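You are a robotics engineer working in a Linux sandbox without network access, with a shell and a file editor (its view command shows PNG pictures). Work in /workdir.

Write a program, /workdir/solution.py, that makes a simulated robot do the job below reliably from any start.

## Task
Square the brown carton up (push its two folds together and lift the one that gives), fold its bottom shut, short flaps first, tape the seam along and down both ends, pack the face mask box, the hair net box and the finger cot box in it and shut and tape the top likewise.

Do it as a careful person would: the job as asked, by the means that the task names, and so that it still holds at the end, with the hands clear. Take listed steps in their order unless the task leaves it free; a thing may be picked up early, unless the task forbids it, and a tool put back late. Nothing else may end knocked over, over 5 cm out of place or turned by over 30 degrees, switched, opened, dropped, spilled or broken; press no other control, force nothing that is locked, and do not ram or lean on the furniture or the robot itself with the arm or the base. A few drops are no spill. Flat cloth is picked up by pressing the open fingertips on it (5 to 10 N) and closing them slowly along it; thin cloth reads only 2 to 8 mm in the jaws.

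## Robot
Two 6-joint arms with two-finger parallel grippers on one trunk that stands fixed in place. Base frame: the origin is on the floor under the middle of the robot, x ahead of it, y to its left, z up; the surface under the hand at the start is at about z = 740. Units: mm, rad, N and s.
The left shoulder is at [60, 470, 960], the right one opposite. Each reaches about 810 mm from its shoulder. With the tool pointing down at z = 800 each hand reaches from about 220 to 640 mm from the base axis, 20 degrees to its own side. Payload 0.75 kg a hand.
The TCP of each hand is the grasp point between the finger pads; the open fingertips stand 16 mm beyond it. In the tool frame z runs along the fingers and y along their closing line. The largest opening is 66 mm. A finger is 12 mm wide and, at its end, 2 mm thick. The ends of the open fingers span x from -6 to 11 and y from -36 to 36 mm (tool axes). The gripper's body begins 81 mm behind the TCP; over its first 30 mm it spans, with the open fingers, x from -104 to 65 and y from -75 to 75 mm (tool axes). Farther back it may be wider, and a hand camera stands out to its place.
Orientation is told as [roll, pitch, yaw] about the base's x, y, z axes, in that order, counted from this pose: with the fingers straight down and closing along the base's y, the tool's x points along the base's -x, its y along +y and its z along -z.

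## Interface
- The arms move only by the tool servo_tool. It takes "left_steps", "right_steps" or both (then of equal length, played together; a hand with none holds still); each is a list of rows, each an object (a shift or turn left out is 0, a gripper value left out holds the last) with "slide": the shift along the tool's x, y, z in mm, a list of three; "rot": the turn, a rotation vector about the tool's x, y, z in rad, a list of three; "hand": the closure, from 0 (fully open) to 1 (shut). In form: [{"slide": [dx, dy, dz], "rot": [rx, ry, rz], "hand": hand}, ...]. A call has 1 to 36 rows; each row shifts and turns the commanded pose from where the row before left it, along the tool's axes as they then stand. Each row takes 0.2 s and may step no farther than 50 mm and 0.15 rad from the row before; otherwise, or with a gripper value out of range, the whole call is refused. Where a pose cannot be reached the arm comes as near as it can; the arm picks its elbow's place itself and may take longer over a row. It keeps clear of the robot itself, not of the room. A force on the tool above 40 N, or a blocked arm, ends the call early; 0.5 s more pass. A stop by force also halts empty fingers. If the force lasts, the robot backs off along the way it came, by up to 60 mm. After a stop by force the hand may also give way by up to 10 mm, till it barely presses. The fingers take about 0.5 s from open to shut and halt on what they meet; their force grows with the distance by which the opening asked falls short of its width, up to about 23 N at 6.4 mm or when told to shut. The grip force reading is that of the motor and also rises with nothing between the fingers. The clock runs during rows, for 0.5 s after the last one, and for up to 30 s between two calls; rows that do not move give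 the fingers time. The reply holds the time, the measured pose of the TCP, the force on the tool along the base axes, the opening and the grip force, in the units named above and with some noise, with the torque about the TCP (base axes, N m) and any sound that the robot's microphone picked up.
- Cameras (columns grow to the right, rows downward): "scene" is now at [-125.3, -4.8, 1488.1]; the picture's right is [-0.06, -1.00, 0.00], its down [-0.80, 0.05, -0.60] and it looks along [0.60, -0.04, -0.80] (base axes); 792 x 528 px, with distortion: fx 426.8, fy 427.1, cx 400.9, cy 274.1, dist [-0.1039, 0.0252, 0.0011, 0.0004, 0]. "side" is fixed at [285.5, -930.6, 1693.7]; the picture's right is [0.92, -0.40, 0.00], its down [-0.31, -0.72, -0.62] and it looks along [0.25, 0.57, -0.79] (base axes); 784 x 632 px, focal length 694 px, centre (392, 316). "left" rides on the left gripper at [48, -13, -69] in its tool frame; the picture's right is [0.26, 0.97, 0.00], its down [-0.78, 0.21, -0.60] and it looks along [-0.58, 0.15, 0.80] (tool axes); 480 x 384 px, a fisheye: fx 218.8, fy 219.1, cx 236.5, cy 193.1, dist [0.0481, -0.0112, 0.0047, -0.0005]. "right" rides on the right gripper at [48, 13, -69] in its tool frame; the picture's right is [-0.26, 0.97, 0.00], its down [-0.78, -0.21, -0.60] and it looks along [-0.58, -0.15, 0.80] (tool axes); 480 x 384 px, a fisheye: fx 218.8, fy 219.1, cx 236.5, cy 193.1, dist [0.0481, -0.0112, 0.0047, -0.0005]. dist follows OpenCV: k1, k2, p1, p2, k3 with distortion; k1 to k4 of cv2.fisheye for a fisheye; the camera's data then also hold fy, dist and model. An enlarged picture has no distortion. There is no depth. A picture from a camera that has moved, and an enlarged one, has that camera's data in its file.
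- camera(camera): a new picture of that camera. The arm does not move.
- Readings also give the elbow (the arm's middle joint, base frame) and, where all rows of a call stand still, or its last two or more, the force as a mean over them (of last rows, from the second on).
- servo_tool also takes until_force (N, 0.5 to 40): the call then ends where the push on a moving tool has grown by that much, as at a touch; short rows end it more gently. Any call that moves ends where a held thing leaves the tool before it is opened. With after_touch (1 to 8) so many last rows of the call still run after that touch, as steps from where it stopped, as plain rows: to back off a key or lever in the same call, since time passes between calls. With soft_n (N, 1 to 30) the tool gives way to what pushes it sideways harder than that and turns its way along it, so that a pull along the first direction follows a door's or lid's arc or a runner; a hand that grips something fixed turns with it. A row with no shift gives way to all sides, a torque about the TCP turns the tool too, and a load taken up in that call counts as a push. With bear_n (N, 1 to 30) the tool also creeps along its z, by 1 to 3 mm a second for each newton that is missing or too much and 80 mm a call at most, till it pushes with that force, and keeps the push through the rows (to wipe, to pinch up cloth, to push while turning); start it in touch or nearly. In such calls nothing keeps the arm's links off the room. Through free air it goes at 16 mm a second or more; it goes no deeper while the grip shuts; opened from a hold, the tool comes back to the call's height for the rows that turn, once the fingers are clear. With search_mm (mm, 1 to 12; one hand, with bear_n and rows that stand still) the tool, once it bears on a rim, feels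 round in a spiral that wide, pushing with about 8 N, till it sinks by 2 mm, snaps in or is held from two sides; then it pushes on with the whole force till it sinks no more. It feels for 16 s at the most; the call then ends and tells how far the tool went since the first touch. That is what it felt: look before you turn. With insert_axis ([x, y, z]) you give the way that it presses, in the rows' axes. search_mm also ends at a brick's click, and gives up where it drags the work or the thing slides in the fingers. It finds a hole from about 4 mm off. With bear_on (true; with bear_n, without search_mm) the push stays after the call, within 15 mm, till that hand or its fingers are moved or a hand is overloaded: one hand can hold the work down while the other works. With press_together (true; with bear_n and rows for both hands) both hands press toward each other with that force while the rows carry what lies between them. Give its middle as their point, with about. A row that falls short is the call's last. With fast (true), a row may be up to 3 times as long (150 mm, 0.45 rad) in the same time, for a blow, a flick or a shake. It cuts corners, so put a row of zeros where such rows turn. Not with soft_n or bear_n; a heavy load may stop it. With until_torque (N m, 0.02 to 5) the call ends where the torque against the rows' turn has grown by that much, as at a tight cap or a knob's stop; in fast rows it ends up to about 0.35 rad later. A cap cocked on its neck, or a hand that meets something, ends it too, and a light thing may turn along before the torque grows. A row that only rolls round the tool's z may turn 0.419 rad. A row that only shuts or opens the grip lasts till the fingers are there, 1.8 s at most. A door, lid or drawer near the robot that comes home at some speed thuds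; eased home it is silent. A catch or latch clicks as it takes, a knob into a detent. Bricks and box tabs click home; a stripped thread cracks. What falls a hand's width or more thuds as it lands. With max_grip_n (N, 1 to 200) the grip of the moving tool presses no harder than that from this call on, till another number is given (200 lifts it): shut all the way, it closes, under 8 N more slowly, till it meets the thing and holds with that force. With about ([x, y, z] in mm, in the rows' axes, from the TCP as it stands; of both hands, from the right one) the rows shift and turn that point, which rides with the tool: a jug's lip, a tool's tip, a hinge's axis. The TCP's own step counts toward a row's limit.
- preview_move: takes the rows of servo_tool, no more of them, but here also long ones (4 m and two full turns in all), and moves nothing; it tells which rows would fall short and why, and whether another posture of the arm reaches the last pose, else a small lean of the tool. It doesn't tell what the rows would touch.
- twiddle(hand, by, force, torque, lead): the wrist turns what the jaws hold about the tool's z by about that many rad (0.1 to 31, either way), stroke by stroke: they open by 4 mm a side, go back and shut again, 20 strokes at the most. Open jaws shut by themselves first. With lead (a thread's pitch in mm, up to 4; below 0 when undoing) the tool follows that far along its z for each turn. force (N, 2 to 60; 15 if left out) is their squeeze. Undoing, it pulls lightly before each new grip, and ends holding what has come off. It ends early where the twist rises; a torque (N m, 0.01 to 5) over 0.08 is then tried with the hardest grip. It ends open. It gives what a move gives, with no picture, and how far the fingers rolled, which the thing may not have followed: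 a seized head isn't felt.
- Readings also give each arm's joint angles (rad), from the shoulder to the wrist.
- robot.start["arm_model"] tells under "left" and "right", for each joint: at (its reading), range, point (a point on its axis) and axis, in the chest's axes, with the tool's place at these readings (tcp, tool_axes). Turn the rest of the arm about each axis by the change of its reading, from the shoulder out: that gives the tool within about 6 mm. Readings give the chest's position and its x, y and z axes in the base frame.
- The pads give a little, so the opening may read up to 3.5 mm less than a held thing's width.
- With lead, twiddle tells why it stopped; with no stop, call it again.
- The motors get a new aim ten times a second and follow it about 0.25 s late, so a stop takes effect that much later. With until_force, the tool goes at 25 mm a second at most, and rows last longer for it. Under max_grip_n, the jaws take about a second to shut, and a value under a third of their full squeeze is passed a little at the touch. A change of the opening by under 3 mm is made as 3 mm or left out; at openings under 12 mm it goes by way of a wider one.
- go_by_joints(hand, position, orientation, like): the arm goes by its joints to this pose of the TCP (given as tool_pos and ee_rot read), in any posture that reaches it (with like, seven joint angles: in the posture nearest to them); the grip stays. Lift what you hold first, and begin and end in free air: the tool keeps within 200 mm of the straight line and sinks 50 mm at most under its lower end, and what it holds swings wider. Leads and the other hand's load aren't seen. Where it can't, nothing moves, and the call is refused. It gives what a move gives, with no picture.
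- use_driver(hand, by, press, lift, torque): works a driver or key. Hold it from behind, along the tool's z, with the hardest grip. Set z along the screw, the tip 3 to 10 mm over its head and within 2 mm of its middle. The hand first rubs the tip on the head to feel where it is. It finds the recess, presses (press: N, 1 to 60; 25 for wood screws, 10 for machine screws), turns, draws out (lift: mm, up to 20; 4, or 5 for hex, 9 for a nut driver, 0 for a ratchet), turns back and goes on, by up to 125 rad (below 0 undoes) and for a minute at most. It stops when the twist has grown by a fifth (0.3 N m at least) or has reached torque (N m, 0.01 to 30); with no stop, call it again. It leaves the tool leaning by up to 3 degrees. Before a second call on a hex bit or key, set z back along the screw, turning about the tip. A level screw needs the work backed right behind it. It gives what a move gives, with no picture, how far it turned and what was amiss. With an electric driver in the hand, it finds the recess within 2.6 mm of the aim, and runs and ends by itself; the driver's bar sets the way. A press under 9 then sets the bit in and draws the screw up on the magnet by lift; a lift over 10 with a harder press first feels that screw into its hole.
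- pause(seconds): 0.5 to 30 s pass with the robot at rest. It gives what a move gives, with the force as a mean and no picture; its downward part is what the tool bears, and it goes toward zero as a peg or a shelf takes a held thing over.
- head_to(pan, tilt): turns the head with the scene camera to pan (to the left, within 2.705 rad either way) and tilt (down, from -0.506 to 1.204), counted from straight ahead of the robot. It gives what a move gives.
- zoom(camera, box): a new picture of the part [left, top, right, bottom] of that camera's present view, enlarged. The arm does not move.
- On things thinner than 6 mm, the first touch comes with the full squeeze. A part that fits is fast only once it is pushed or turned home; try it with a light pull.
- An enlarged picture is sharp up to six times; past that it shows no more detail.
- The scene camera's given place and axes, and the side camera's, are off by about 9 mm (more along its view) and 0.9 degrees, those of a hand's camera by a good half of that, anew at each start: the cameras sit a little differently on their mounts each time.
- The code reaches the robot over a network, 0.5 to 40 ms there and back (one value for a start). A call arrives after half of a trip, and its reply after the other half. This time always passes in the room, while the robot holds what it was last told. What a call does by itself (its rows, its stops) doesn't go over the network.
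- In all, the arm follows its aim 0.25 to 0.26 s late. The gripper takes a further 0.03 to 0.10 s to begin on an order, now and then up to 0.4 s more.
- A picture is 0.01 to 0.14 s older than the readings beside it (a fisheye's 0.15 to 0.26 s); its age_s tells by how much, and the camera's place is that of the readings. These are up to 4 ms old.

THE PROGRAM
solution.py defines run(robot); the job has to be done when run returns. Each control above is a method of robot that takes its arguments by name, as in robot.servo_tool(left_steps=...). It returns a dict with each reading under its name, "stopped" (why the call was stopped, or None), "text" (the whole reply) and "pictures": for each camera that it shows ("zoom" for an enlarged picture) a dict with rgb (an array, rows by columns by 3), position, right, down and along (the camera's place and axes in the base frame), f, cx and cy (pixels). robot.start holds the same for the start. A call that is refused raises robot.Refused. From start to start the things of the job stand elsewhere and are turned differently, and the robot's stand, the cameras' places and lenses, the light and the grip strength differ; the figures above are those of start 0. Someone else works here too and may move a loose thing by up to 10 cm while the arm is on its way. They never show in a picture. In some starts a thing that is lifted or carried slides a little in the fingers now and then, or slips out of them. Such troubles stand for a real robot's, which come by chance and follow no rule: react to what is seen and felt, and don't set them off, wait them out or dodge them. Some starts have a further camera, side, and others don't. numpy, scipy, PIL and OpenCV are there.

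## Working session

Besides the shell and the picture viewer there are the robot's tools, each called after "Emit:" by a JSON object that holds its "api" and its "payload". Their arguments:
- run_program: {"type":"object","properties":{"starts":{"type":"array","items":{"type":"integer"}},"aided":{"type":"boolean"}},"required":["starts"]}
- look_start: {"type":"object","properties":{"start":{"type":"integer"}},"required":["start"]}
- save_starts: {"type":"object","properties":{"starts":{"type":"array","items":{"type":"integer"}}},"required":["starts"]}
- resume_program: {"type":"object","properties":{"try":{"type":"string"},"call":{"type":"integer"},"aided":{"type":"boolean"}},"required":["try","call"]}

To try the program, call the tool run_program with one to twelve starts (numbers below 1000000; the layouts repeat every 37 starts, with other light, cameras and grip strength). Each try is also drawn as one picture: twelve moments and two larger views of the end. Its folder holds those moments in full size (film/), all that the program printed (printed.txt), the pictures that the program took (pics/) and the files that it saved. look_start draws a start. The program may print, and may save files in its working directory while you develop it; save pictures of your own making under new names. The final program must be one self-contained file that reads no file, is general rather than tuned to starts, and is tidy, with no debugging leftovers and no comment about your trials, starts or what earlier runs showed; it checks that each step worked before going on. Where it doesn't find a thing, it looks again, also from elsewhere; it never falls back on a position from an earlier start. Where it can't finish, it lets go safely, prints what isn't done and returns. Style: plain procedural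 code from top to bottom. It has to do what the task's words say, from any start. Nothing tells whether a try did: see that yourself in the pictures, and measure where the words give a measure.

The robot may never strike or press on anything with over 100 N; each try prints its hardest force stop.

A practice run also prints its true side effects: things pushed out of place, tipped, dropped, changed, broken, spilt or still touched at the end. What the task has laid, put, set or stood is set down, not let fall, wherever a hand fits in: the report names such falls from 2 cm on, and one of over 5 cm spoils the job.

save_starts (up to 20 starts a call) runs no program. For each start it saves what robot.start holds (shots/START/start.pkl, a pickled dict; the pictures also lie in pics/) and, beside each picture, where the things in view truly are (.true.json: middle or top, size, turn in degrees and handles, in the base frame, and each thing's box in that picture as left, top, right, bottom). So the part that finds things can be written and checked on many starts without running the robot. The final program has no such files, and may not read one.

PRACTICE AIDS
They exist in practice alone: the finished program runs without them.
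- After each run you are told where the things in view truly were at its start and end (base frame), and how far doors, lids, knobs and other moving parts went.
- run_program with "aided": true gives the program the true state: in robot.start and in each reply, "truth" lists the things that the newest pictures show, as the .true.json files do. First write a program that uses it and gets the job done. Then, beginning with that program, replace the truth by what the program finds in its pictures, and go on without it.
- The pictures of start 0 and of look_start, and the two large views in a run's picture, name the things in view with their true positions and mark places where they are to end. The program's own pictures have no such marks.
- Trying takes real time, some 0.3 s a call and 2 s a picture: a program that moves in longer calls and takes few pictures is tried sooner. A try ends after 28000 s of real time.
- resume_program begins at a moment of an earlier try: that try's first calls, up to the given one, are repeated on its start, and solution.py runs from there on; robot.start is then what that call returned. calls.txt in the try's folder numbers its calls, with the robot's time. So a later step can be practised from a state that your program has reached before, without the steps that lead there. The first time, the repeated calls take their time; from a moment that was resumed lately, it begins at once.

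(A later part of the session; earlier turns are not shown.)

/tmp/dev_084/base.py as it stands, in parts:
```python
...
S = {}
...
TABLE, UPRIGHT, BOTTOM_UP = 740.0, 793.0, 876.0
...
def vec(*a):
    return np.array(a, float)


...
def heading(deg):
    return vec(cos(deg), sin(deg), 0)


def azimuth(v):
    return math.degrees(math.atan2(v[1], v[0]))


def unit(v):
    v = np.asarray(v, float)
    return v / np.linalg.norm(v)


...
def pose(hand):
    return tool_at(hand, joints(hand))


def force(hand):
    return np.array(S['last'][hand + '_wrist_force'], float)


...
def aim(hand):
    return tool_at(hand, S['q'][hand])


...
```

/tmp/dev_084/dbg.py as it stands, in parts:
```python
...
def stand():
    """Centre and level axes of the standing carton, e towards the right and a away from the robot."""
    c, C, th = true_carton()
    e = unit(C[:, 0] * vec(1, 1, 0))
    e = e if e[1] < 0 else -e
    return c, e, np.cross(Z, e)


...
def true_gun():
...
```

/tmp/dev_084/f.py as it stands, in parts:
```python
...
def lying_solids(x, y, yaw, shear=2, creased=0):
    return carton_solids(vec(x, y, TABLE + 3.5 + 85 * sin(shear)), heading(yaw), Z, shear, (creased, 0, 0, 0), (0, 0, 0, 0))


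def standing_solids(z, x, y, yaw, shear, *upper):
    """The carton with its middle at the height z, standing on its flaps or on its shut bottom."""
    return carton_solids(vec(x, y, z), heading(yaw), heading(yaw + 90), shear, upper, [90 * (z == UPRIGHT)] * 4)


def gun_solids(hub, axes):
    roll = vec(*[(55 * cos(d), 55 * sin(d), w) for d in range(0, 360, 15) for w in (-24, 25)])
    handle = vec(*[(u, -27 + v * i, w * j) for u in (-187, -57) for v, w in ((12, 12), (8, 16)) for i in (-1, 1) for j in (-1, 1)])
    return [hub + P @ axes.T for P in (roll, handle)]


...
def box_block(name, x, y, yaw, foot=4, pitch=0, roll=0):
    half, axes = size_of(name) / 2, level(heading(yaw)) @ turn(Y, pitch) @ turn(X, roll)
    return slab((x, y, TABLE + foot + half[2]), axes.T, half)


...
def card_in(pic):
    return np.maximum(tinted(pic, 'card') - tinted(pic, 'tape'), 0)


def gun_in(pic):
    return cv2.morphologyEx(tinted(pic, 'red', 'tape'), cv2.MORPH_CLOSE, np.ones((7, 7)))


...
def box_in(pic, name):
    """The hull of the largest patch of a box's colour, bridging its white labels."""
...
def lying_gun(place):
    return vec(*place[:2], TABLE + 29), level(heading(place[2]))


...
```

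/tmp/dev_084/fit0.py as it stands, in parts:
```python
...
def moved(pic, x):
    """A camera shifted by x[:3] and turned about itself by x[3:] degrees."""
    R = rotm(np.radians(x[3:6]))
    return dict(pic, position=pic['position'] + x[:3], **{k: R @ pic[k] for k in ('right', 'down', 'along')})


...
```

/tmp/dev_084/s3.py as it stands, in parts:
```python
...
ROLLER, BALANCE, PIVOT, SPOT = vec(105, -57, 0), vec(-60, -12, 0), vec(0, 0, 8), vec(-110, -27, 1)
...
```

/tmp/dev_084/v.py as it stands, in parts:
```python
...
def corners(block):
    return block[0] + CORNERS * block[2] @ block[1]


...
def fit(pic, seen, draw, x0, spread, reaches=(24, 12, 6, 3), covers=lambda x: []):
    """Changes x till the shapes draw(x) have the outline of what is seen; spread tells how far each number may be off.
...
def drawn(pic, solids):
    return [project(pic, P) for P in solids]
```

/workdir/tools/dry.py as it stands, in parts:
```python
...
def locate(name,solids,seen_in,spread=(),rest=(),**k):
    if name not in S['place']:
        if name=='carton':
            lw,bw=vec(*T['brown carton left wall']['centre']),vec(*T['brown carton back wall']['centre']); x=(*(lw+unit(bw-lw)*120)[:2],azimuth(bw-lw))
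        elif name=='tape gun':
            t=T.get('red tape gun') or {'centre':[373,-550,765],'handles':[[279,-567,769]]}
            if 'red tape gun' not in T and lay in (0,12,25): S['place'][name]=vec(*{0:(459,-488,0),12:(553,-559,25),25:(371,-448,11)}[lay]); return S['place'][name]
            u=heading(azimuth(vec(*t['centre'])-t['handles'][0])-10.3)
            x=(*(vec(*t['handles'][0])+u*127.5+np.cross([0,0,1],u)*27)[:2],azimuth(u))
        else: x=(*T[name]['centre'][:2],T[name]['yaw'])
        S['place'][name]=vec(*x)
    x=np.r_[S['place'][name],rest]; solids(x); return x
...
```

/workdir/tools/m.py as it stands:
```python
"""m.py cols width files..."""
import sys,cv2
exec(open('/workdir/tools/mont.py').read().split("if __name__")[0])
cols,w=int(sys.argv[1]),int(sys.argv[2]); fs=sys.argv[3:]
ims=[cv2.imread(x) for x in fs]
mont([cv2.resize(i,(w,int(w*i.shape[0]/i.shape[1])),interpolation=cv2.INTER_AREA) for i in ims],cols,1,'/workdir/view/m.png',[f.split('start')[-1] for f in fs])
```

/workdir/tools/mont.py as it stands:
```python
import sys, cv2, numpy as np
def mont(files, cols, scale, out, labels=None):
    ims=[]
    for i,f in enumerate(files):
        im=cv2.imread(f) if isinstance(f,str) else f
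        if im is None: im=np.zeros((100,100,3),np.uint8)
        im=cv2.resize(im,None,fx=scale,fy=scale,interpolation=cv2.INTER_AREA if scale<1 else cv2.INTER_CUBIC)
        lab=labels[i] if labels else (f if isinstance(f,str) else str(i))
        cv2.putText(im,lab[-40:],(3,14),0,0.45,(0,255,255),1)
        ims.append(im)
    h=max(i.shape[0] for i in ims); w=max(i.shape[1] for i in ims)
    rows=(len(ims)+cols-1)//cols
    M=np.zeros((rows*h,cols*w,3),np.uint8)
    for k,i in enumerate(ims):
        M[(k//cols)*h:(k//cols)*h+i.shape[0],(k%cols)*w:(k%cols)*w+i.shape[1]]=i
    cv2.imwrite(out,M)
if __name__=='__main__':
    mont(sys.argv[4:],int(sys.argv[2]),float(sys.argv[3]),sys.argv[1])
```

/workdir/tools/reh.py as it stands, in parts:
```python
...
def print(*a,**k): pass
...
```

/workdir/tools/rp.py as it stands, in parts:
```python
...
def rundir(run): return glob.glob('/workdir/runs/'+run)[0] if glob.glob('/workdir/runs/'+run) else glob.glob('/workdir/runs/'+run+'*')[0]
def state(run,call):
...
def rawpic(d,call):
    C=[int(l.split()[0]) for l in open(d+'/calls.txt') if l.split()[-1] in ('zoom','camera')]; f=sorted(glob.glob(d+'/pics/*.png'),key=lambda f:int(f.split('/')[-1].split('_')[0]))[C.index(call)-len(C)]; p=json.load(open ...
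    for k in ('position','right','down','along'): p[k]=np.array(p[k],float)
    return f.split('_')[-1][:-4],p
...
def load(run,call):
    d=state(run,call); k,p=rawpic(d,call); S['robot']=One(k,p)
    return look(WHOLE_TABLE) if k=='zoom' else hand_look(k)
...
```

```bash
cd /workdir; cat tools/rp.py; for s in 0 11 20; do echo "== $s"; awk '/MARK 6/{f=1} /MARK 7/{exit} f' runs/084_start$s/notes.txt | grep -vE 'SEEN carton|^[0-9]+ (over|in|down) ' | sed 's/ c\[.*yaw[-0-9]*//; s/sh88.*F/F/' | cut -c1-100 | tr '\n' '|' | cut -c1-2600; echo; done
```

```text
"""offline replay of pictures: exec this, then load(run, call) -> developed picture, with S as it was"""
import pickle,glob,json,os,sys,time
src=''.join(open('/workdir/dev/%s.py'%f).read() for f in ('base','v','f','cal','dbg','s1','s2','s3','s4')); exec(src)
exec(open('/workdir/tools/mont.py').read().split("if __name__")[0])
np.set_printoptions(suppress=True,linewidth=200,precision=2)
log_reply=lambda r:None
LOGS={}
def rundir(run): return glob.glob('/workdir/runs/'+run)[0] if glob.glob('/workdir/runs/'+run) else glob.glob('/workdir/runs/'+run+'*')[0]
def state(run,call):
    d=rundir(run)
    if d not in LOGS: LOGS[d]=[(l[0],pickle.loads(l[2])) for l in pickle.load(open(d+'/log.pkl','rb'))]
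    for r,s in LOGS[d]:
        if 'left_tool_pos' in r: last=r
        if 'truth' in r: tr=r['truth']
        if s['n']==call: break
    S.clear(); S.update(pickle.loads(pickle.dumps(s))); S['last']=last
    try: S['truth']=tr
    except NameError: pass
    return d
def rawpic(d,call):
    C=[int(l.split()[0]) for l in open(d+'/calls.txt') if l.split()[-1] in ('zoom','camera')]; f=sorted(glob.glob(d+'/pics/*.png'),key=lambda f:int(f.split('/')[-1].split('_')[0]))[C.index(call)-len(C)]; p=json.load(open(f[:-3]+'json')); p['rgb']=cv2.imread(f)[:,:,::-1].copy()
    for k in ('position','right','down','along'): p[k]=np.array(p[k],float)
    return f.split('_')[-1][:-4],p
class One:
    def __init__(s,k,p): s.r={'pictures':{k:p}}
    def zoom(s,**k): return s.r
    def camera(s,**k): return s.r
def load(run,call):
    d=state(run,call); k,p=rawpic(d,call); S['robot']=One(k,p)
    return look(WHOLE_TABLE) if k=='zoom' else hand_look(k)
def show(ims,cols=3,w=560,names=None):
    mont([cv2.resize(i,(w,int(w*i.shape[0]/i.shape[1])),interpolation=cv2.INTER_AREA) for i in ims],cols,1,'/workdir/view/m.png',names or ['']*len(ims))
== 0
387 MARK 6|399 SEEN face mask box [517 206 74 3 0 0] bad0.01 d0.7 err[3. 2.]|grips [-9. -9. 0.2 -0. 0.2 0.1 0.3 0.3]|401 SEEN face mask box [517 206 74 3 0 0] bad0.02 d0.7 err[3. 2.]|grips [-9. -9. 0.2 -0. 0.2 0.1 0.3 0.3]|403 SEEN face mask box left [515 204 74 4 0 0] bad0.37 d0.5 err[1. 0.]|408 gripped b[513 205 765] in[-20 3 20] sh8 F[-4 6 1] w51|409 lifted b[511 206 837] in[-20 3 20] sh8 F[2 -2 -4] w51|415 HELD face mask [-1 0 0 0 -3 0] bad0.51 err[3. -2. 4.]|420 shown b[386 10 950] in[-18 -3 23] sh8 F[1 -2 -2] w51|REACH 421 right (row 5: the arm would meet the other arm; short by 10.0 mm and 0.0 rad|REACH 422 right (row 1: the arm would meet the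 other arm; short by 10.0 mm and 0.0 rad|REACH 423 right (row 1: the arm would meet the other arm; short by 8.0 mm and 0.0 rad)|426 gripped b[388 11 952] in[38 -1 16] sh8 F[-4 -4 0] w51|428 taken b[388 11 952] in[37 -1 17] sh8 F[-3 -4 0] w51|436 left b[343 -141 768] in[50 5 213] sh8 F[1 0 -3] w66|437 HELD face mask [100] bad0.00 err[-0. -2. 22.]|443 SEEN hair net box [432 230 74 3 0 0] bad0.02 d0.7 err[3. 2.]|grips [-9. -9. 0.3 0.3 0.3 0.3 0.4 0.4]|445 SEEN hair net box [432 230 74 3 0 0] bad0.02 d0.7 err[3. 2.]|grips [-9. -9. 0.3 0.3 0.3 0.3 0.4 0.4]|447 SEEN hair net box left [432 227 74 3 0 0] bad0.04 d0.7 err[3. -1.]|451 gripped b[430 227 763] in[-15 -2 24] sh8 F[-4 2 4] w49|452 lifted b[429 228 840] in[-14 -3 24] sh8 F[5 -1 -4] w49|460 HELD hair net [0 -17 -2 0 0 0] bad0.42 err[20. 0. -3.]|462 shown b[386 11 951] in[-14 -3 24] sh8 F[4 -4 -1] w49|468 gripped b[410 57 948] in[64 7 21] sh8 F[-3 -12 -1] w0|468 AGAIN the hair net box was missed|481 HELD hair net [19 4 1 0 -6 0] bad0.18 err[-0. -8. 10.]|483 shown b[388 35 948] in[9 -2 11] sh8 F[-3 3 -1] w49|486 gripped b[387 34 948] in[29 0 17] sh8 F[-5 -7 0] w49|488 taken b[387 34 948] in[28 0 17] sh8 F[-4 -5 0] w49|495 left b[343 -140 808] in[42 5 159] sh8 F[0 0 -3] w66|496 HELD hair net [100] bad0.00 err[-0. -3. 20.]|502 SEEN finger cot box [349 253 73 3 0 0] bad0.02 d0.6 err[3. 2.]|grips [-9. -9. 1. 1. 1. 1. 1. 1.]|504 SEEN finger cot box [349 253 73 3 0 0] bad0.02 d0.6 err[3. 2.]|grips [-9. -9. 1. 1. 1. 1. 1. 1.]|508 SEEN finger cot box left [358 301 99 4 0 0] bad0.80 d19.8 err[12. 50.]|513 SEEN finger cot box wide [349 253 73 3 0 0] bad0.02 d0.6 err[3. 2.]|grips [-9. -9. 1. 1. 1. 1. 1. 1.]|520 gripped b[347 251 761] in[-16 -2 27] sh8 F[-2 1 1] w45|521 lifted b[345 250 840] in[-17 -2 27] sh8 F[4 0 -4] w45|531 HELD finger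 cot [-2 -17 -2 0 -1 1] bad0.41 err[19. 1. -2.]|534 shown b[388 8 951] in[-15 -2 27] sh8 F[-3 2 0] w45|540 gripped b[414 44 947] in[57 10

== 11
351 MARK 6|363 SEEN face mask box [522 155 -89 3 0 0] bad0.01 d0.8 err[-6. 4.]|grips [-9. -9. -9. 0.2 -9. 0.2 -0. 0.3]|365 SEEN face mask box [522 155 -89 3 0 0] bad0.01 d0.8 err[-6. 4.]|grips [-9. -9. -9. 0.2 -9. 0.2 -0. 0.3]|367 SEEN face mask box left [524 154 -89 5 0 0] bad0.03 d0.4 err[-4. 3.]|375 gripped b[526 151 765] in[-23 4 21] sh8 F[1 2 3] w51|376 lifted b[526 152 839] in[-22 4 21] sh8 F[2 -1 -3] w51|384 HELD face mask [1 -20 -2 0 -2 1] bad0.43 err[17. 3. -0.]|387 shown b[393 8 953] in[-22 3 19] sh8 F[3 -4 0] w51|REACH 388 right (row 5: the arm would meet the other arm; short by 4.0 mm and 0.0 rad)|REACH 389 right (row 1: the arm would meet the other arm; short by 14.0 mm and 0.017 r|REACH 390 right (row 1: the arm would meet the other arm; short by 13.0 mm and 0.017 r|393 gripped b[419 37 948] in[68 6 19] sh8 F[-4 -9 0] w0|393 AGAIN the face mask box was missed|407 HELD face mask [8 3 0 0 -2 0] bad0.24 err[-6. -1. 3.]|409 shown b[393 19 949] in[-12 3 15] sh8 F[-3 3 -1] w51|REACH 410 right (row 3: the arm would meet the other arm; short by 8.0 mm and 0.0 rad)|REACH 411 right (row 1: the arm would meet the other arm; short by 8.0 mm and 0.017 ra|REACH 412 right (row 1: the arm would meet the other arm; short by 7.0 mm and 0.017 ra|415 gripped b[393 18 949] in[50 4 24] sh8 F[-1 -3 0] w50|417 taken b[393 19 949] in[50 4 24] sh8 F[0 0 1] w51|428 left b[344 -145 768] in[62 4 219] sh8 F[-1 1 -3] w66|429 HELD face mask [100] bad0.00 err[-2. -2. 22.]|435 SEEN hair net box [434 154 -89 3 0 0] bad0.02 d0.7 err[-6. 3.]|grips [-9. -9. -0.1 0.3 0.1 0.3 0.3 0.3]|437 SEEN hair net box [434 154 -89 3 0 0] bad0.02 d0.7 err[-6. 3.]|grips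 [-9. -9. -0.1 0.3 0.1 0.3 0.3 0.3]|439 SEEN hair net box left [437 153 -90 5 0 0] bad0.05 d0.6 err[-3. 2.]|444 gripped b[439 151 763] in[-12 2 28] sh8 F[-4 1 2] w49|445 lifted b[438 151 837] in[-13 3 28] sh8 F[4 -2 -3] w49|451 HELD hair net [1 -19 -2 0 -2 1] bad0.38 err[16. 2. -1.]|455 shown b[394 8 952] in[-12 3 27] sh8 F[2 -2 -3] w49|461 gripped b[415 55 960] in[63 12 12] sh8 F[-2 -8 -2] w0|461 AGAIN the hair net box was missed|474 HELD hair net [0 0 0 0 0 0] bad1.00 err[-3. -31. 1.]|476 shown b[392 41 946] in[15 3 9] sh8 F[0 0 0] w49|479 gripped b[393 42 945] in[55 5 17] sh8 F[-1 -1 0] w49|481 taken b[393 42 945] in[55 4 18] sh8 F[-1 -1 -1] w49|488 left b[338 -128 808] in[55 6 161] sh8 F[0 0 -3] w66|489 HELD hair net [100] bad0.00 err[4. -19. 20.]|495 SEEN finger cot box [348 153 -89 4 0 0] bad0.02 d0.6 err[-6. 2.]|grips [-9. -9. -0.1 1. 0.1 1. 1. 1. ]|497 SEEN finger cot box [348 153 -89 4 0 0] bad0.02 d0.6 err[-6. 2.]|grip

== 20
408 MARK 6|420 SEEN face mask box [381 165 -84 4 0 0] bad0.19 d0.7 err[-2. 5.]|grips [-9. -9. 0.3 0.2 0.3 0.2 0.3 0.3]|422 SEEN face mask box [382 165 -84 4 0 0] bad0.19 d0.7 err[-1. 5.]|grips [-9. -9. 0.3 0.2 0.3 0.2 0.3 0.3]|424 SEEN face mask box left [375 165 -79 4 0 0] bad0.54 d0.9 err[-8. 5.]|427 SEEN face mask box wide [381 165 -84 4 0 0] bad0.19 d0.7 err[-2. 5.]|grips [-9. -9. 0.3 0.2 0.3 0.2 0.3 0.3]|439 gripped b[384 160 765] in[-10 -2 22] sh8 F[-1 3 -1] w52|440 lifted b[381 160 846] in[-10 0 21] sh8 F[-7 9 -1] w52|448 HELD face mask [-1 -18 -2 0 0 0] bad0.46 err[18. 5. -2.]|453 shown b[392 8 952] in[-16 2 29] sh8 F[-1 2 -2] w51|459 gripped b[414 49 957] in[68 -2 10] sh8 F[1 -10 -4] w34|459 AGAIN the face mask box was missed|472 HELD face mask [0 7 -3 0 -2 0] bad0.83 err[-8. -17. -3.]|474 shown b[390 28 948] in[2 2 17] sh8 F[0 0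 0] w52|480 gripped b[404 45 946] in[60 11 18] sh8 F[-3 -12 -4] w49|482 taken b[386 62 952] in[61 11 18] sh8 F[-4 -4 -1] w49|STOP 484 stopped in row 1 (right hand): the held thing left the tool; the commanded pose is now the |[thud]|484 AGAIN a move was stopped: stopped in row 1 (right hand): the held thing left the tool; the comma|494 left b[335 -215 768] in[-25 -39 211] sh8 F[0 1 -2] w66|495 HELD face mask [29] bad0.00 err[10. 70. 22.]|495 AGAIN the face mask box is not seen in the carton|500 SEEN face mask box [129 -305 -91 4 0 0] bad1.00 d20.0 err[-206. -90.]|502 SEEN face mask box wide [243 -1156 -127 4 0 0] bad1.00 d20.0 err[-92. -941.]|504 SEEN face mask box left [342 -220 -88 4 0 0] bad0.67 d6.7 err[7. -5.]|506 SEEN face mask box right [334 -214 -106 4 0 0] bad0.12 d1.5 err[-1. 1.]|grips [1]|508 SEEN face mask box [383 -139 -82 4 0 0] bad0.86 d4.0 err[48. 76.]|512 SEEN face mask box wide [367 -224 -66 4 0 0] bad0.92 d4.4 err[32. -9.]|515 SEEN face mask box left [143 286 -366 4 0 0] bad1.00 d20.0 err[-192. 501.]|517 SEEN face mask box right [339 -224 -97 4 0 0] bad0.50 d3.4 err[4. -9.]|517 AGAIN the face mask box cannot be seen|523 SEEN face mask box [134 -368 -82 4 0 0] bad1.00 d20.0 err[-201. -153.]|525 SEEN face mask box wide [46 -138 -156 4 0 0] bad1.00 d20.0 err[-289. 77.]|528 SEEN face mask box left [156 288 -206 4 0 0] bad1.00 d20.0 err[-179. 503.]|530 SEEN face mask box right [339 -225 -97 4 0 0] bad0.51 d3.1 err[4. -10.]|FAILED the face mask box cannot be seen|
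```

```bash
cd /workdir; python3 tools/m.py 3 520 runs/084_start0/ov_415_held.jpg runs/084_start0/ov_460_held.jpg runs/084_start0/ov_531_held.jpg runs/084_start11/ov_384_held.jpg runs/084_start11/ov_474_held.jpg runs/084_start20/ov_448_held.jpg; diff <(sed -n '/def find_held_box/,/^def berth/p' dev/s4.py) <(sed -n '/def find_held_box/,/^def stow/p' /tmp/dev_082/s4.py) | head -50
```

```text
7c7
<         return drawn(pic, [corners(slab(placed(x)[0], placed(x)[1].T, size_of(name) / 2))])
---
>         return drawn(pic, [corners(slab(placed(x)[0], placed(x)[1].T, BOXES[name] / 2))])
11c11
<     x, _, bad = fit(pic, box_in(pic, name), draw, np.zeros(6), (8, 8, 6, 2, 7, 2), (48, 24, 12, 6, 3)); held_note(name, pic, draw(x), x, bad, placed(x)[0])
---
>     x, _, bad = fit(pic, box_in(pic, name), draw, np.zeros(6), (8, 8, 6, 2, 5, 2)); held_note(name, pic, draw(x), x, bad, placed(x)[0])
21c21
<     travel('left', box_at(centre, axes), pace=0.08)
---
>     travel('left', box_at(centre, axes))
25c25
<     centre, axes = find_held_box(name, 'left', hand_look('right'))
---
>     centre, seen_axes = find_held_box(name, 'left', hand_look('right'))
30,31c30,33
<     grasp('right', name)
<     hold_box('right', name, centre, axes)
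---
>     jaws('right', 0, max_grip_n=10); bnote('both', name, 'right')
>     if width('right') < 28:
>         raise Failed('the right hand missed the %s box' % name)
>     hold_box('right', name, centre + axes[:, 1] * ((pose('right')[0] - centre) @ axes[:, 1]), seen_axes)
37c39
< def berth(name):
---
> def stow(name, c, e, along, floor):
```

View /workdir/view/m.png

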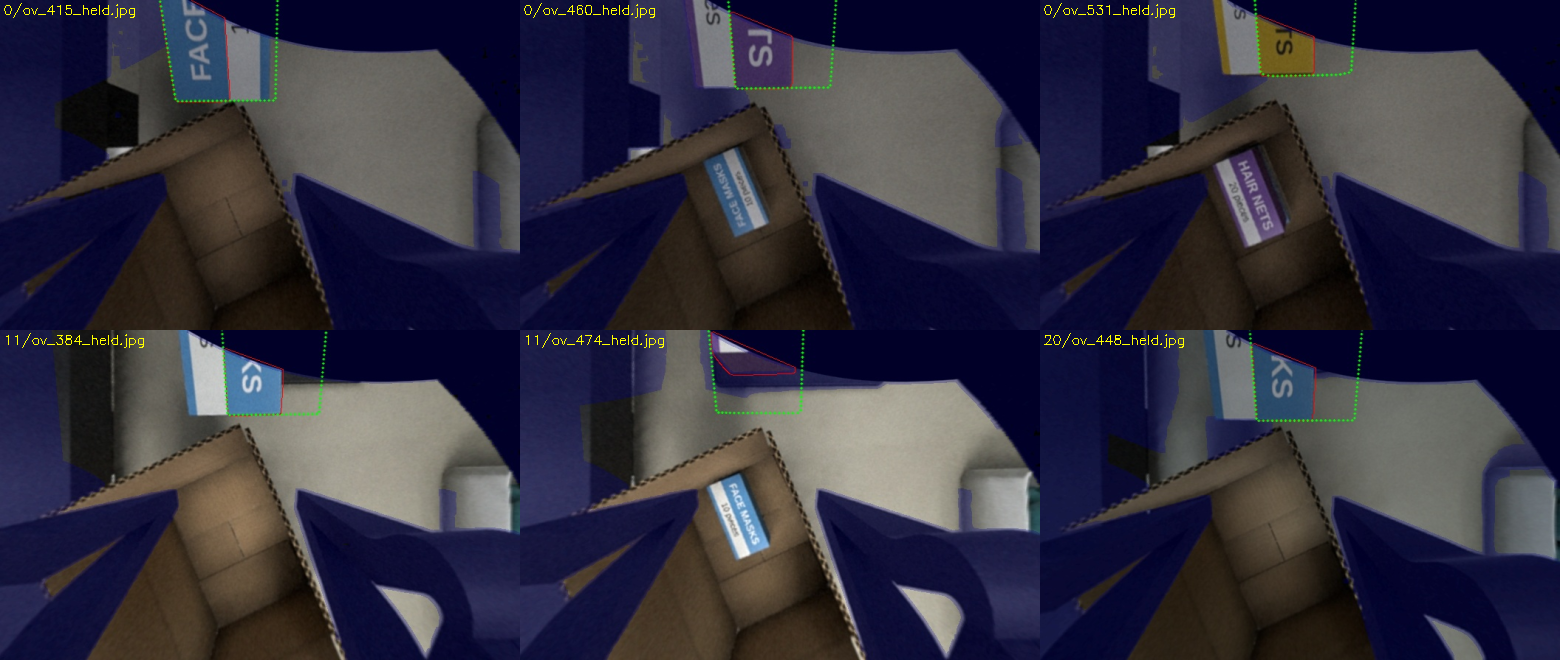

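```bash
cd /workdir; for s in 19 5 10 17; do echo "== $s"; cut -c1-125 runs/084_start$s/notes.txt | grep -v ' box ' | sed 's/ sh2 B.*//' | head -34 | tr '\n' '|'; echo; done
```

```text
== 19
0 MARK 0|8 SEEN carton wide [463 -289 82] bad0.44 d0.6 c[476 -279 748] yaw-99|10 SEEN carton left [475 -289 81] bad0.40 d0.9 c[476 -279 747] yaw-99|12 SEEN carton right [469 -294 80] bad0.37 d0.9 c[476 -279 747] yaw-99|FAILED the carton cannot be seen|
== 5
0 MARK 0|8 SEEN carton wide [485 -338 73] bad0.47 d0.4 c[485 -332 749] yaw-108|10 SEEN carton left [482 -343 72] bad0.35 d0.8 c[485 -332 747] yaw-108|12 SEEN carton [486 -334 251] bad0.28 d0.5 c[485 -332 747] yaw-108|46 SEEN carton [486 -333 251] bad0.48 d0.5 c[485 -332 749] yaw-108|48 SEEN carton wide [489 -333 251] bad0.55 d0.3 c[485 -332 749] yaw-108|50 SEEN carton left [489 -344 252] bad0.10 d0.8 c[485 -332 747] yaw-108|52 SEEN carton [488 -334 251] bad0.46 d0.4 c[485 -332 747] yaw-108|55 SEEN carton wide [485 -333 251] bad0.43 d0.8 c[485 -332 749] yaw-108|57 SEEN carton left [482 -359 252] bad0.06 d2.3 c[485 -332 747] yaw-108|90 SEEN carton [486 -333 251] bad0.41 d0.5 c[485 -332 749] yaw-108|92 SEEN carton wide [489 -334 251] bad0.55 d0.3 c[485 -332 749] yaw-108|95 SEEN carton left [477 -351 251] bad0.03 d0.7 c[485 -332 747] yaw-108|97 SEEN carton [484 -332 251] bad0.42 d0.3 c[485 -332 747] yaw-108|100 SEEN carton wide [486 -333 251] bad0.46 d0.5 c[485 -332 749] yaw-108|102 SEEN carton left [482 -361 252] bad0.05 d3.5 c[485 -332 747] yaw-108|135 SEEN carton [486 -333 251] bad0.48 d0.5 c[485 -332 749] yaw-108|137 SEEN carton wide [486 -333 251] bad0.46 d0.5 c[485 -332 749] yaw-108|140 SEEN carton left [477 -351 251] bad0.04 d0.7 c[485 -332 747] yaw-108|FAILED the cameras cannot be calibrated|
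== 10
0 MARK 0|8 SEEN carton wide [483 -333 -39] bad0.01 d0.5 c[490 -332 747] yaw-39|43 SEEN carton [483 -333 -39] bad0.03 d0.4 c[490 -332 747] yaw-39|43 CAL 15 / 15 rms0.51 scene [5. 3.1 -3.7 0.5 -0.4 -0.5] L [0.7 0.1 0. -1.7 -1.1 5. ] R [-1.1 0.2 -0.4 3.8 0.7 2.7]|45 SEEN tape gun wide [481 -631 9] bad0.32 d0.4 err[2. 4.]|52 SEEN tray [462 28 -87] bad0.43 d2.1|53 PLAN work [365 -235 -68] cost0.24 [1 1 1]|55 SEEN carton [489 -329 -39] bad0.02 d0.4 c[490 -332 747] yaw-39|55 PLAN square [390 -300 -80 85] cost0.39 [1. 1. 0.2 1. 1. 0.3 1. 0.9]|57 SEEN carton [489 -329 -39] bad0.01 d0.4 c[490 -332 747] yaw-39|60 SEEN carton [489 -329 -39] bad0.02 d0.5 c[490 -332 747] yaw-39|71 SEEN carton [391 -308 -13] bad0.02 d0.6 c[391 -310 747] yaw-13|71 PLAN square [390 -300 -80 85] cost0.41 [1. 1. 0.2 1. 1. 0.3 1. 0.9]|73 SEEN carton [391 -308 -13] bad0.02 d0.5 c[391 -310 747] yaw-13|REACH 74 left (row 34: the arm would meet the robot's body; short by 18.0 mm and 0.0|78 SEEN carton [391 -308 -13] bad0.03 d0.6 c[391 -310 747] yaw-13|FAILED the left hand cannot reach [213. -256. 773.] [1.36 1.19 0.74 0. 0.27 -0. ] [1.3632864 1.22843656 0.74384167 0. 0.20938|
== 17
0 MARK 0|8 SEEN carton wide [400 -333 -75] bad0.54 d0.5 c[411 -347 747] yaw-75|10 SEEN carton left [428 -317 -72] bad0.22 d0.9 c[411 -347 747] yaw-75|44 SEEN carton [400 -333 -75] bad0.54 d0.5 c[412 -347 747] yaw-75|46 SEEN carton wide [400 -333 -75] bad0.53 d0.5 c[412 -347 747] yaw-75|49 SEEN carton left [424 -311 -71] bad0.09 d0.7 c[411 -347 747] yaw-75|51 SEEN carton [395 -317 -75] bad0.34 d0.5 c[411 -347 747] yaw-75|84 SEEN carton [400 -333 -75] bad0.53 d0.5 c[412 -347 747] yaw-75|86 SEEN carton wide [400 -333 -75] bad0.53 d0.5 c[412 -347 747] yaw-75|89 SEEN carton left [426 -312 -72] bad0.10 d0.8 c[411 -347 747] yaw-75|91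 SEEN carton [395 -317 -75] bad0.48 d0.5 c[411 -347 747] yaw-75|94 SEEN carton wide [395 -317 -75] bad0.51 d0.5 c[412 -347 747] yaw-75|97 SEEN carton left [425 -310 -71] bad0.11 d0.8 c[411 -347 747] yaw-75|131 SEEN carton [400 -333 -75] bad0.53 d0.5 c[412 -347 747] yaw-75|133 SEEN carton wide [400 -333 -75] bad0.52 d0.5 c[412 -347 747] yaw-75|136 SEEN carton left [424 -313 -71] bad0.19 d0.6 c[411 -347 747] yaw-75|136 CAL 14 / 15 rms0.50 scene [4.5 -13.6 -8.6 -1.6 -0.2 -2.3] L [-1. 0.3 0.3 1.4 -3.6 -1.9] R [-0.9 -0.2 -0.4 4.4 -2.7 1. ]|139 SEEN tape gun wide [417 -677 17] bad0.36 d0.7 err[-30. -29.]|149 SEEN tray [448 -1 1] bad0.19 d-10.0|150 PLAN work [325 -225 -65] cost0.24 [1. -0.4 -0.4]|152 SEEN carton [394 -385 -77] bad0.56 d0.6 c[412 -347 747] yaw-75|154 SEEN carton wide [394 -385 -77] bad0.56 d0.7 c[412 -347 747] yaw-75|157 SEEN carton left [423 -340 -74] bad0.03 d0.6 c[411 -347 747] yaw-75|157 PLAN square [350 -330 -96 65] cost0.47 [1. -0.4 -0.3 1. 1. 0.6 0.8 1. ]|159 SEEN carton [393 -379 -77] bad0.46 d0.6 c[411 -347 747] yaw-75|162 SEEN carton wide [394 -385 -77] bad0.57 d0.7 c[412 -347 747] yaw-75|165 SEEN carton left [423 -338 -74] bad0.02 d1.1 c[411 -347 747] yaw-75|168 SEEN carton [393 -379 -77] bad0.21 d0.7 c[411 -347 747] yaw-75|171 SEEN carton [393 -378 -77] bad0.31 d0.7 c[411 -347 747] yaw-75|180 SEEN carton [366 -343 -87] bad0.24 d0.6 c[384 -311 747] yaw-84|180 PLAN square [366 -343 -87 85] cost0.36 [1. -0.1 -0.1 1. 1. -0.1 0.8 0.9]|182 SEEN carton [366 -343 -87] bad0.25 d0.6 c[384 -311 747] yaw-84|215 SEEN carton [365 -350 -87] bad0.50 d0.6 c[384 -311 747] yaw-84|217 SEEN carton wide [365 -350 -87] bad0.51 d0.6 c[384 -311 747] yaw-84|
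```

```bash
cd /workdir; python3 tools/m.py 3 520 runs/084_start19/ov_008_carton.jpg runs/084_start19/ov_010_carton.jpg runs/084_start5/ov_008_carton.jpg runs/084_start5/ov_046_carton.jpg runs/084_start17/ov_008_carton.jpg runs/084_start17/ov_152_carton.jpg
```

```text
(no output)
```

View /workdir/view/m.png

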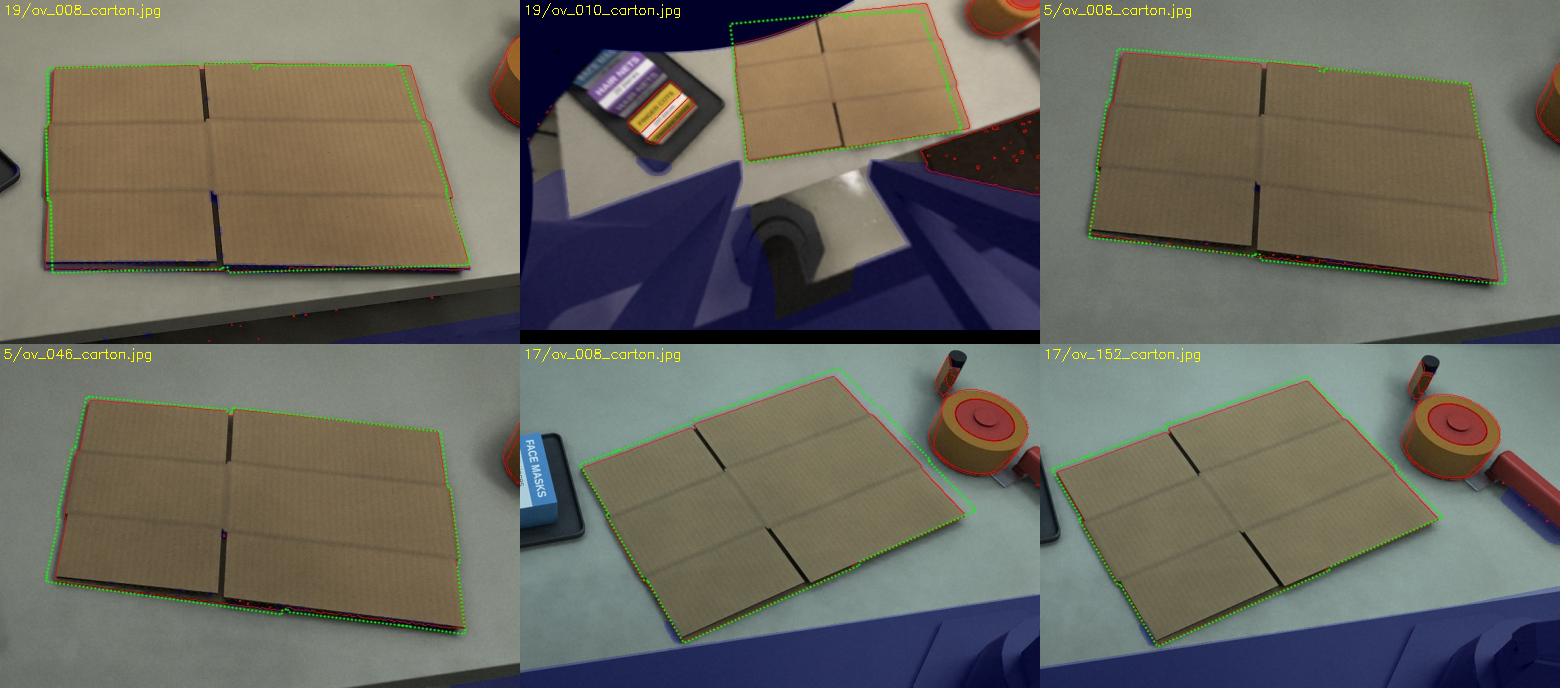

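```bash
cd /workdir; cat > /tmp/camerr.py <<'E'
exec(open('/workdir/tools/rp.py').read())
import re
for run in sorted(glob.glob('/workdir/runs/084_start*'))+['/workdir/runs/082_start25']:
    run=run.split('/')[-1]; lines=open(rundir(run)+'/notes.txt').read().split('\n')
    items=[]; got=set()
    for l in lines:
        m=re.match(r'(\d+) SEEN (carton|tape gun|face mask box|finger cot box) (wide )?\[([^\]]*)\]',l)
        if not m: continue
        k=m[2]+str(len(m[4].split()))
        if k in got or k=='carton5': continue
        got.add(k); pic=load(run,int(m[1])); pic=moved(pic,np.zeros(6)); raw=rawpic(rundir(run),int(m[1]))[1]
        for key in('position','right','down','along'): pic[key]=raw[key]
        try:
            if k=='carton3':
                lw,bw=vec(*S['known']['brown carton left wall']['centre']),vec(*S['known']['brown carton back wall']['centre']); items.append((pic,card_in(pic),lying_solids(*(lw+unit(bw-lw)*120)[:2],azimuth(bw-lw))))
            elif k=='carton8':
                c,e,a=stand(); items.append((pic,card_in(pic),standing_solids(876,*c[:2],azimuth(e),float(m[4].split()[3]),*map(float,m[4].split()[4:]))))
            elif 'box' in k:
                t=S['known'][m[2]]; items.append((pic,box_in(pic,m[2][:-4]),[corners(box_block(m[2][:-4],*t['centre'][:2],t['yaw']))]))
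            else:
                t=S['known']['red tape gun']; u=heading(azimuth(vec(*t['centre'])-t['handles'][0])-10.3); x=(*(vec(*t['handles'][0])+u*127.5+np.cross(Z,u)*27)[:2],azimuth(u))
                items.append((pic,gun_in(pic),gun_solids(*lying_gun(x))))
        except KeyError: pass
    A=np.array([S['head'][k] for k in('right','down','along')]).T
    x=np.zeros(6); spread=vec(12,12,30,1.2,1.2,1.2)
    for reaches,lee in(((48,24,12,6),20),((12,6,3),8),((6,3),4),((3,),4)):
        W=np.diag(spread**-2); b=np.zeros(6); bads=[]
        for pic,seen,sol in items:
            y,w,bad=fit(pic,seen,lambda d:drawn(moved(pic,np.r_[A@d[:3],A@d[3:]]),sol),x,np.repeat((lee,lee/10),3),reaches); bads.append(bad)
            w=np.linalg.inv(np.linalg.inv(w+np.eye(6)*1e-5)+np.diag([.5]*3+[.001]*3)); W+=w; b+=w@y
        x=np.linalg.solve(W,b)
    used=S['scene']
    print(run[4:],x.round(1),'+-',np.sqrt(np.diag(np.linalg.inv(W)))[[0,2,3]].round(1),np.round(bads,2),'used',np.r_[A.T@used[:3],A.T@used[3:]].round(1))
E
python3 /tmp/camerr.py 2>&1 | tr -s ' ' | tail -20
```

```text
start0 [11.5 0.8 3.5 0.1 1.1 -0.1] +- [5.1 2.2 0.4] [0.05] used [13. 0. 5.1 0.1 0.9 0.2]
start1 [ 3.7 2.9 -1.7 -0. -0.8 0.4] +- [3.7 1.5 0.3] [0.02] used [ 2.6 6.9 -4.2 0. -0.6 0.9]
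start10 [0. 0. 0. 0. 0. 0.] +- [12. 30. 1.2] [] used [-3.9 -1.2 5.6 0.3 -0.1 0.7]
start11 [10. -1.7 4. -0.1 0.4 -0.6] +- [3.6 1.4 0.3] [0.04] used [13.8 2.7 1. -0. -0.1 -1.1]
start12 [ -0.3 3.6 -17. -1. 0.4 0.4] +- [3.5 1.5 0.2] [0.05] used [ 1.4 4.6 -16.1 -0.7 0.8 1.2]
start17 [0. 0. 0. 0. 0. 0.] +- [12. 30. 1.2] [] used [12.6 -0. 10.9 0.5 2.6 0.9]
start19 [0. 0. 0. 0. 0. 0.] +- [12. 30. 1.2] [] used [0. 0. 0. 0. 0. 0.]
start20 [-9.1 0.4 -5.9 0.3 -0.4 -0.3] +- [3.3 1.5 0.3] [0.04] used [-12.3 9.1 -7.8 0.8 -0.6 -0.5]
start21 [ 0.7 -0.8 0.9 0.1 -0.6 0.1] +- [3.8 2. 0.3] [0.03] used [-0.8 -0.8 2.5 0.2 -0.4 0.5]
start3 [-5. 2. -5.5 0.2 -0.4 0.7] +- [4.4 2.2 0.3] [0.05] used [-6.5 1.1 -0.4 0.5 0. 1.5]
start35 [ 8.9 5.2 -13.3 -0.2 -0.1 -0.3] +- [3.4 1.5 0.2] [0.03] used [ 7.4 7.4 -14.3 -0.1 -0.3 -0.3]
start5 [0. 0. 0. 0. 0. 0.] +- [12. 30. 1.2] [] used [0. 0. 0. 0. 0. 0.]
start25 [ 1.4 1.9 -13.3 -0.5 0.2 -0.5] +- [3.4 1.5 0.3] [0.04] used [-1.6 0.1 -9.6 -0.4 0.2 -0.2]
```

```bash
cd /workdir; python3 - <<'E'
s=open('/tmp/camerr.py').read()
s=s.replace("    items=[]; got=set()","""    items=[]; got=set(); T={}
    for g in glob.glob('/workdir/shots/%s/pics/*.true.json'%run.split('start')[1]):
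        for t in json.load(open(g))['things']: T[t['name']]=t""").replace("S['known']","T").replace("S['head'][k]","S['head'][k]")
open('/tmp/camerr.py','w').write(s)
E
python3 /tmp/camerr.py 2>&1 | tr -s ' ' | tail -20
```

```text
start0 [22.4 -4.8 3.5 -0.3 0.5 0. ] +- [2. 0.9 0.2] [0.01 0.02 0.02 0.06] used [13. 0. 5.1 0.1 0.9 0.2]
start1 [ 8.7 -1.5 -3.4 -0.3 -1.1 0.5] +- [1.8 0.8 0.1] [0.06 0.37 0.02 0.02 0.04] used [ 2.6 6.9 -4.2 0. -0.6 0.9]
start10 [ 2.4 0.9 5. 0.5 -0.2 0.8] +- [2.5 1. 0.1] [0.02 0.32 0.18 0.02] used [-3.9 -1.2 5.6 0.3 -0.1 0.7]
start11 [18.6 -3.2 0.8 -0.2 -0.2 -0.6] +- [2.1 0.8 0.2] [0.01 0.02 0.02 0.04] used [13.8 2.7 1. -0. -0.1 -1.1]
start12 [ -0.6 5.4 -17.1 -0.8 0.5 0.5] +- [1.9 0.8 0.1] [0.04 0.02 0.02 0.05] used [ 1.4 4.6 -16.1 -0.7 0.8 1.2]
start17 [ -0.1 -8.2 -12.8 0.3 0.7 -0.7] +- [2.4 1.3 0.2] [0.01 0.34 0.34 0.02] used [12.6 -0. 10.9 0.5 2.6 0.9]
start19 [ 1.9 -3.8 9.6 0.1 -0.8 -1.1] +- [4. 2.1 0.3] [0.02] used [0. 0. 0. 0. 0. 0.]
start20 [-8.3 5.9 -7.4 0.6 -0.5 -0.3] +- [1.9 0.7 0.1] [0.01 0.32 0.19 0.02 0.04] used [-12.3 9.1 -7.8 0.8 -0.6 -0.5]
start21 [ 5.4 -0.7 0.2 0.2 -0.9 0.2] +- [2.3 0.9 0.2] [0.02 0.19 0.02 0.02] used [-0.8 -0.8 2.5 0.2 -0.4 0.5]
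start3 [-2.4 -2.6 -6.3 -0.1 -0.5 1. ] +- [2.7 0.9 0.2] [0.05 0.42 0.18 0.02 0.06] used [-6.5 1.1 -0.4 0.5 0. 1.5]
start35 [ 10.6 8.8 -15.2 0. -0.3 -0.3] +- [2.7 0.9 0.2] [0.03 0.03 0.15 0.04] used [ 7.4 7.4 -14.3 -0.1 -0.3 -0.3]
start5 [ -1.9 2.8 -20. -0. -0.3 -0.5] +- [4.1 2.1 0.1] [0.01] used [0. 0. 0. 0. 0. 0.]
start25 [ 1.2 2.6 -13.8 -0.5 0.2 -0.5] +- [2.5 1.1 0.2] [0.02 0.04] used [-1.6 0.1 -9.6 -0.4 0.2 -0.2]
```

```bash
cd /workdir; cat > /tmp/rol.py <<'E'
exec(open('/workdir/tools/rp.py').read())
import re
for run,calls in (('084_start0',(674,675,676,682,683,684)),('084_start11',(667,668,669)),('084_start1',(719,720,721,736,737,738,743,744,745)),('084_start12',(321,322,323,336,337,338)),('084_start3',(336,337,338))):
    out=[]
    for n in calls:
        state(run,n); c=S['things']['carton'][0]; e=S['things']['carton'][1][0]; top=TABLE+S['things']['carton'][2][2]-55+52.75; B=np.array([e,np.cross(Z,e),Z])
        f=lambda pr:(B@(pr[0]+pr[1]@S['point']['right']-vec(*c[:2],top))).round().astype(int)
        (p,R),(o,M)=pose('right'),true_gun()
        out.append('%d aim%s read%s true%s F%s'%(n,f(aim('right')),f(pose('right')),(B@(p+R@(o+M@ROLLER)-vec(*c[:2],top))).round().astype(int),(B@force('right')).round().astype(int)))
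    print(run); print('\n'.join(' '.join(o.split()) for o in out))
E
python3 /tmp/rol.py
```

```text
084_start0
674 aim[-148 -4 -36] read[-149 -4 -37] true[-147 -5 -42] F[-6 4 -4]
675 aim[-124 -4 -36] read[-111 -5 -43] true[-137 -1 -54] F[-10 4 -4]
676 aim[-124 -4 0] read[-104 -5 -8] true[-139 -5 -22] F[-5 0 -8]
682 aim[-148 -12 -36] read[-147 -14 -37] true[-151 -15 -45] F[-1 1 -7]
683 aim[-124 -12 -36] read[-105 -12 -41] true[-136 -10 -56] F[-12 5 -5]
684 aim[-124 -12 0] read[-97 -12 -8] true[-138 -14 -26] F[-5 0 -8]
084_start11
667 aim[-148 -4 -36] read[-150 -5 -36] true[-148 -1 -41] F[-8 5 -2]
668 aim[-124 -4 -36] read[-112 -6 -44] true[-133 -1 -55] F[-9 2 -4]
669 aim[-124 -4 0] read[-110 -7 -10] true[-135 -3 -22] F[-5 -1 -8]
084_start1
719 aim[-148 -4 -36] read[-149 -4 -36] true[-147 4 -31] F[-5 3 -4]
720 aim[-124 -4 -36] read[-111 -4 -40] true[-135 6 -44] F[-11 4 -3]
721 aim[-124 -4 0] read[-106 -4 -8] true[-134 2 -13] F[-5 0 -8]
736 aim[160 0 -4] read[159 -1 -6] true[165 9 -4] F[-6 -3 -2]
737 aim[136 0 -4] read[129 -4 -6] true[141 4 -21] F[ 9 3 -8]
738 aim[136 0 -45] read[128 -4 -42] true[140 3 -60] F[ 0 -2 0]
743 aim[160 -8 -4] read[160 -10 -3] true[174 -1 -22] F[ 0 0 -7]
744 aim[136 -8 -4] read[127 -11 -4] true[141 -3 -25] F[10 2 -8]
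745 aim[136 -8 -45] read[126 -11 -41] true[140 -3 -62] F[ 1 -3 0]
084_start12
321 aim[-148 -4 -36] read[-149 -5 -38] true[-157 2 -36] F[-7 4 -2]
322 aim[-124 -4 -36] read[-109 -3 -41] true[-146 5 -48] F[-11 4 -3]
323 aim[-124 -4 0] read[-106 -3 1] true[-145 5 -6] F[ 1 -4 -8]
336 aim[160 0 -4] read[158 -2 -4] true[164 10 -11] F[-3 -1 -3]
337 aim[136 0 -4] read[125 -8 -4] true[132 12 -18] F[ 3 0 -6]
338 aim[136 0 -45] read[124 -7 -42] true[133 12 -58] F[ 2 -2 -1]
084_start3
336 aim[160 0 -4] read[160 0 -6] true[163 6 -8] F[-2 0 -2]
337 aim[136 0 -4] read[129 -4 -7] true[133 5 -12] F[ 9 4 -8]
338 aim[136 0 -45] read[128 -4 -43] true[133 8 -51] F[ 1 -1 0]
```

```bash
cd /workdir; grep -h 'box \(left\|right\)' runs/084_start{0,1,11,20}/notes.txt | cut -c1-80 | tr '\n' '|'; python3 tools/m.py 3 520 runs/084_start0/ov_403_face.jpg runs/084_start0/ov_508_finger.jpg runs/084_start20/ov_424_face.jpg runs/084_start20/ov_517_face.jpg runs/084_start0/ov_447_hair.jpg runs/084_start20/ov_512_face.jpg
```

```text
403 SEEN face mask box left [515 204 74 4 0 0] bad0.37 d0.5 err[1. 0.]|447 SEEN hair net box left [432 227 74 3 0 0] bad0.04 d0.7 err[3. -1.]|508 SEEN finger cot box left [358 301 99 4 0 0] bad0.80 d19.8 err[12. 50.]|444 SEEN face mask box left [490 51 57 3 0 0] bad0.09 d0.4 err[-2. -2.]|495 SEEN hair net box left [416 98 57 3 0 0] bad0.06 d0.7 err[-2. -2.]|564 SEEN finger cot box left [344 145 57 3 0 0] bad0.04 d0.6 err[-2. -1.]|367 SEEN face mask box left [524 154 -89 5 0 0] bad0.03 d0.4 err[-4. 3.]|439 SEEN hair net box left [437 153 -90 5 0 0] bad0.05 d0.6 err[-3. 2.]|501 SEEN finger cot box left [350 152 -89 4 0 0] bad0.04 d0.6 err[-4. 1.]|424 SEEN face mask box left [375 165 -79 4 0 0] bad0.54 d0.9 err[-8. 5.]|504 SEEN face mask box left [342 -220 -88 4 0 0] bad0.67 d6.7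 err[7. -5.]|506 SEEN face mask box right [334 -214 -106 4 0 0] bad0.12 d1.5 err[-1. 1.]|515 SEEN face mask box left [143 286 -366 4 0 0] bad1.00 d20.0 err[-192. 501.]|517 SEEN face mask box right [339 -224 -97 4 0 0] bad0.50 d3.4 err[4. -9.]|528 SEEN face mask box left [156 288 -206 4 0 0] bad1.00 d20.0 err[-179. 503.]|530 SEEN face mask box right [339 -225 -97 4 0 0] bad0.51 d3.1 err[4. -10.]|
```

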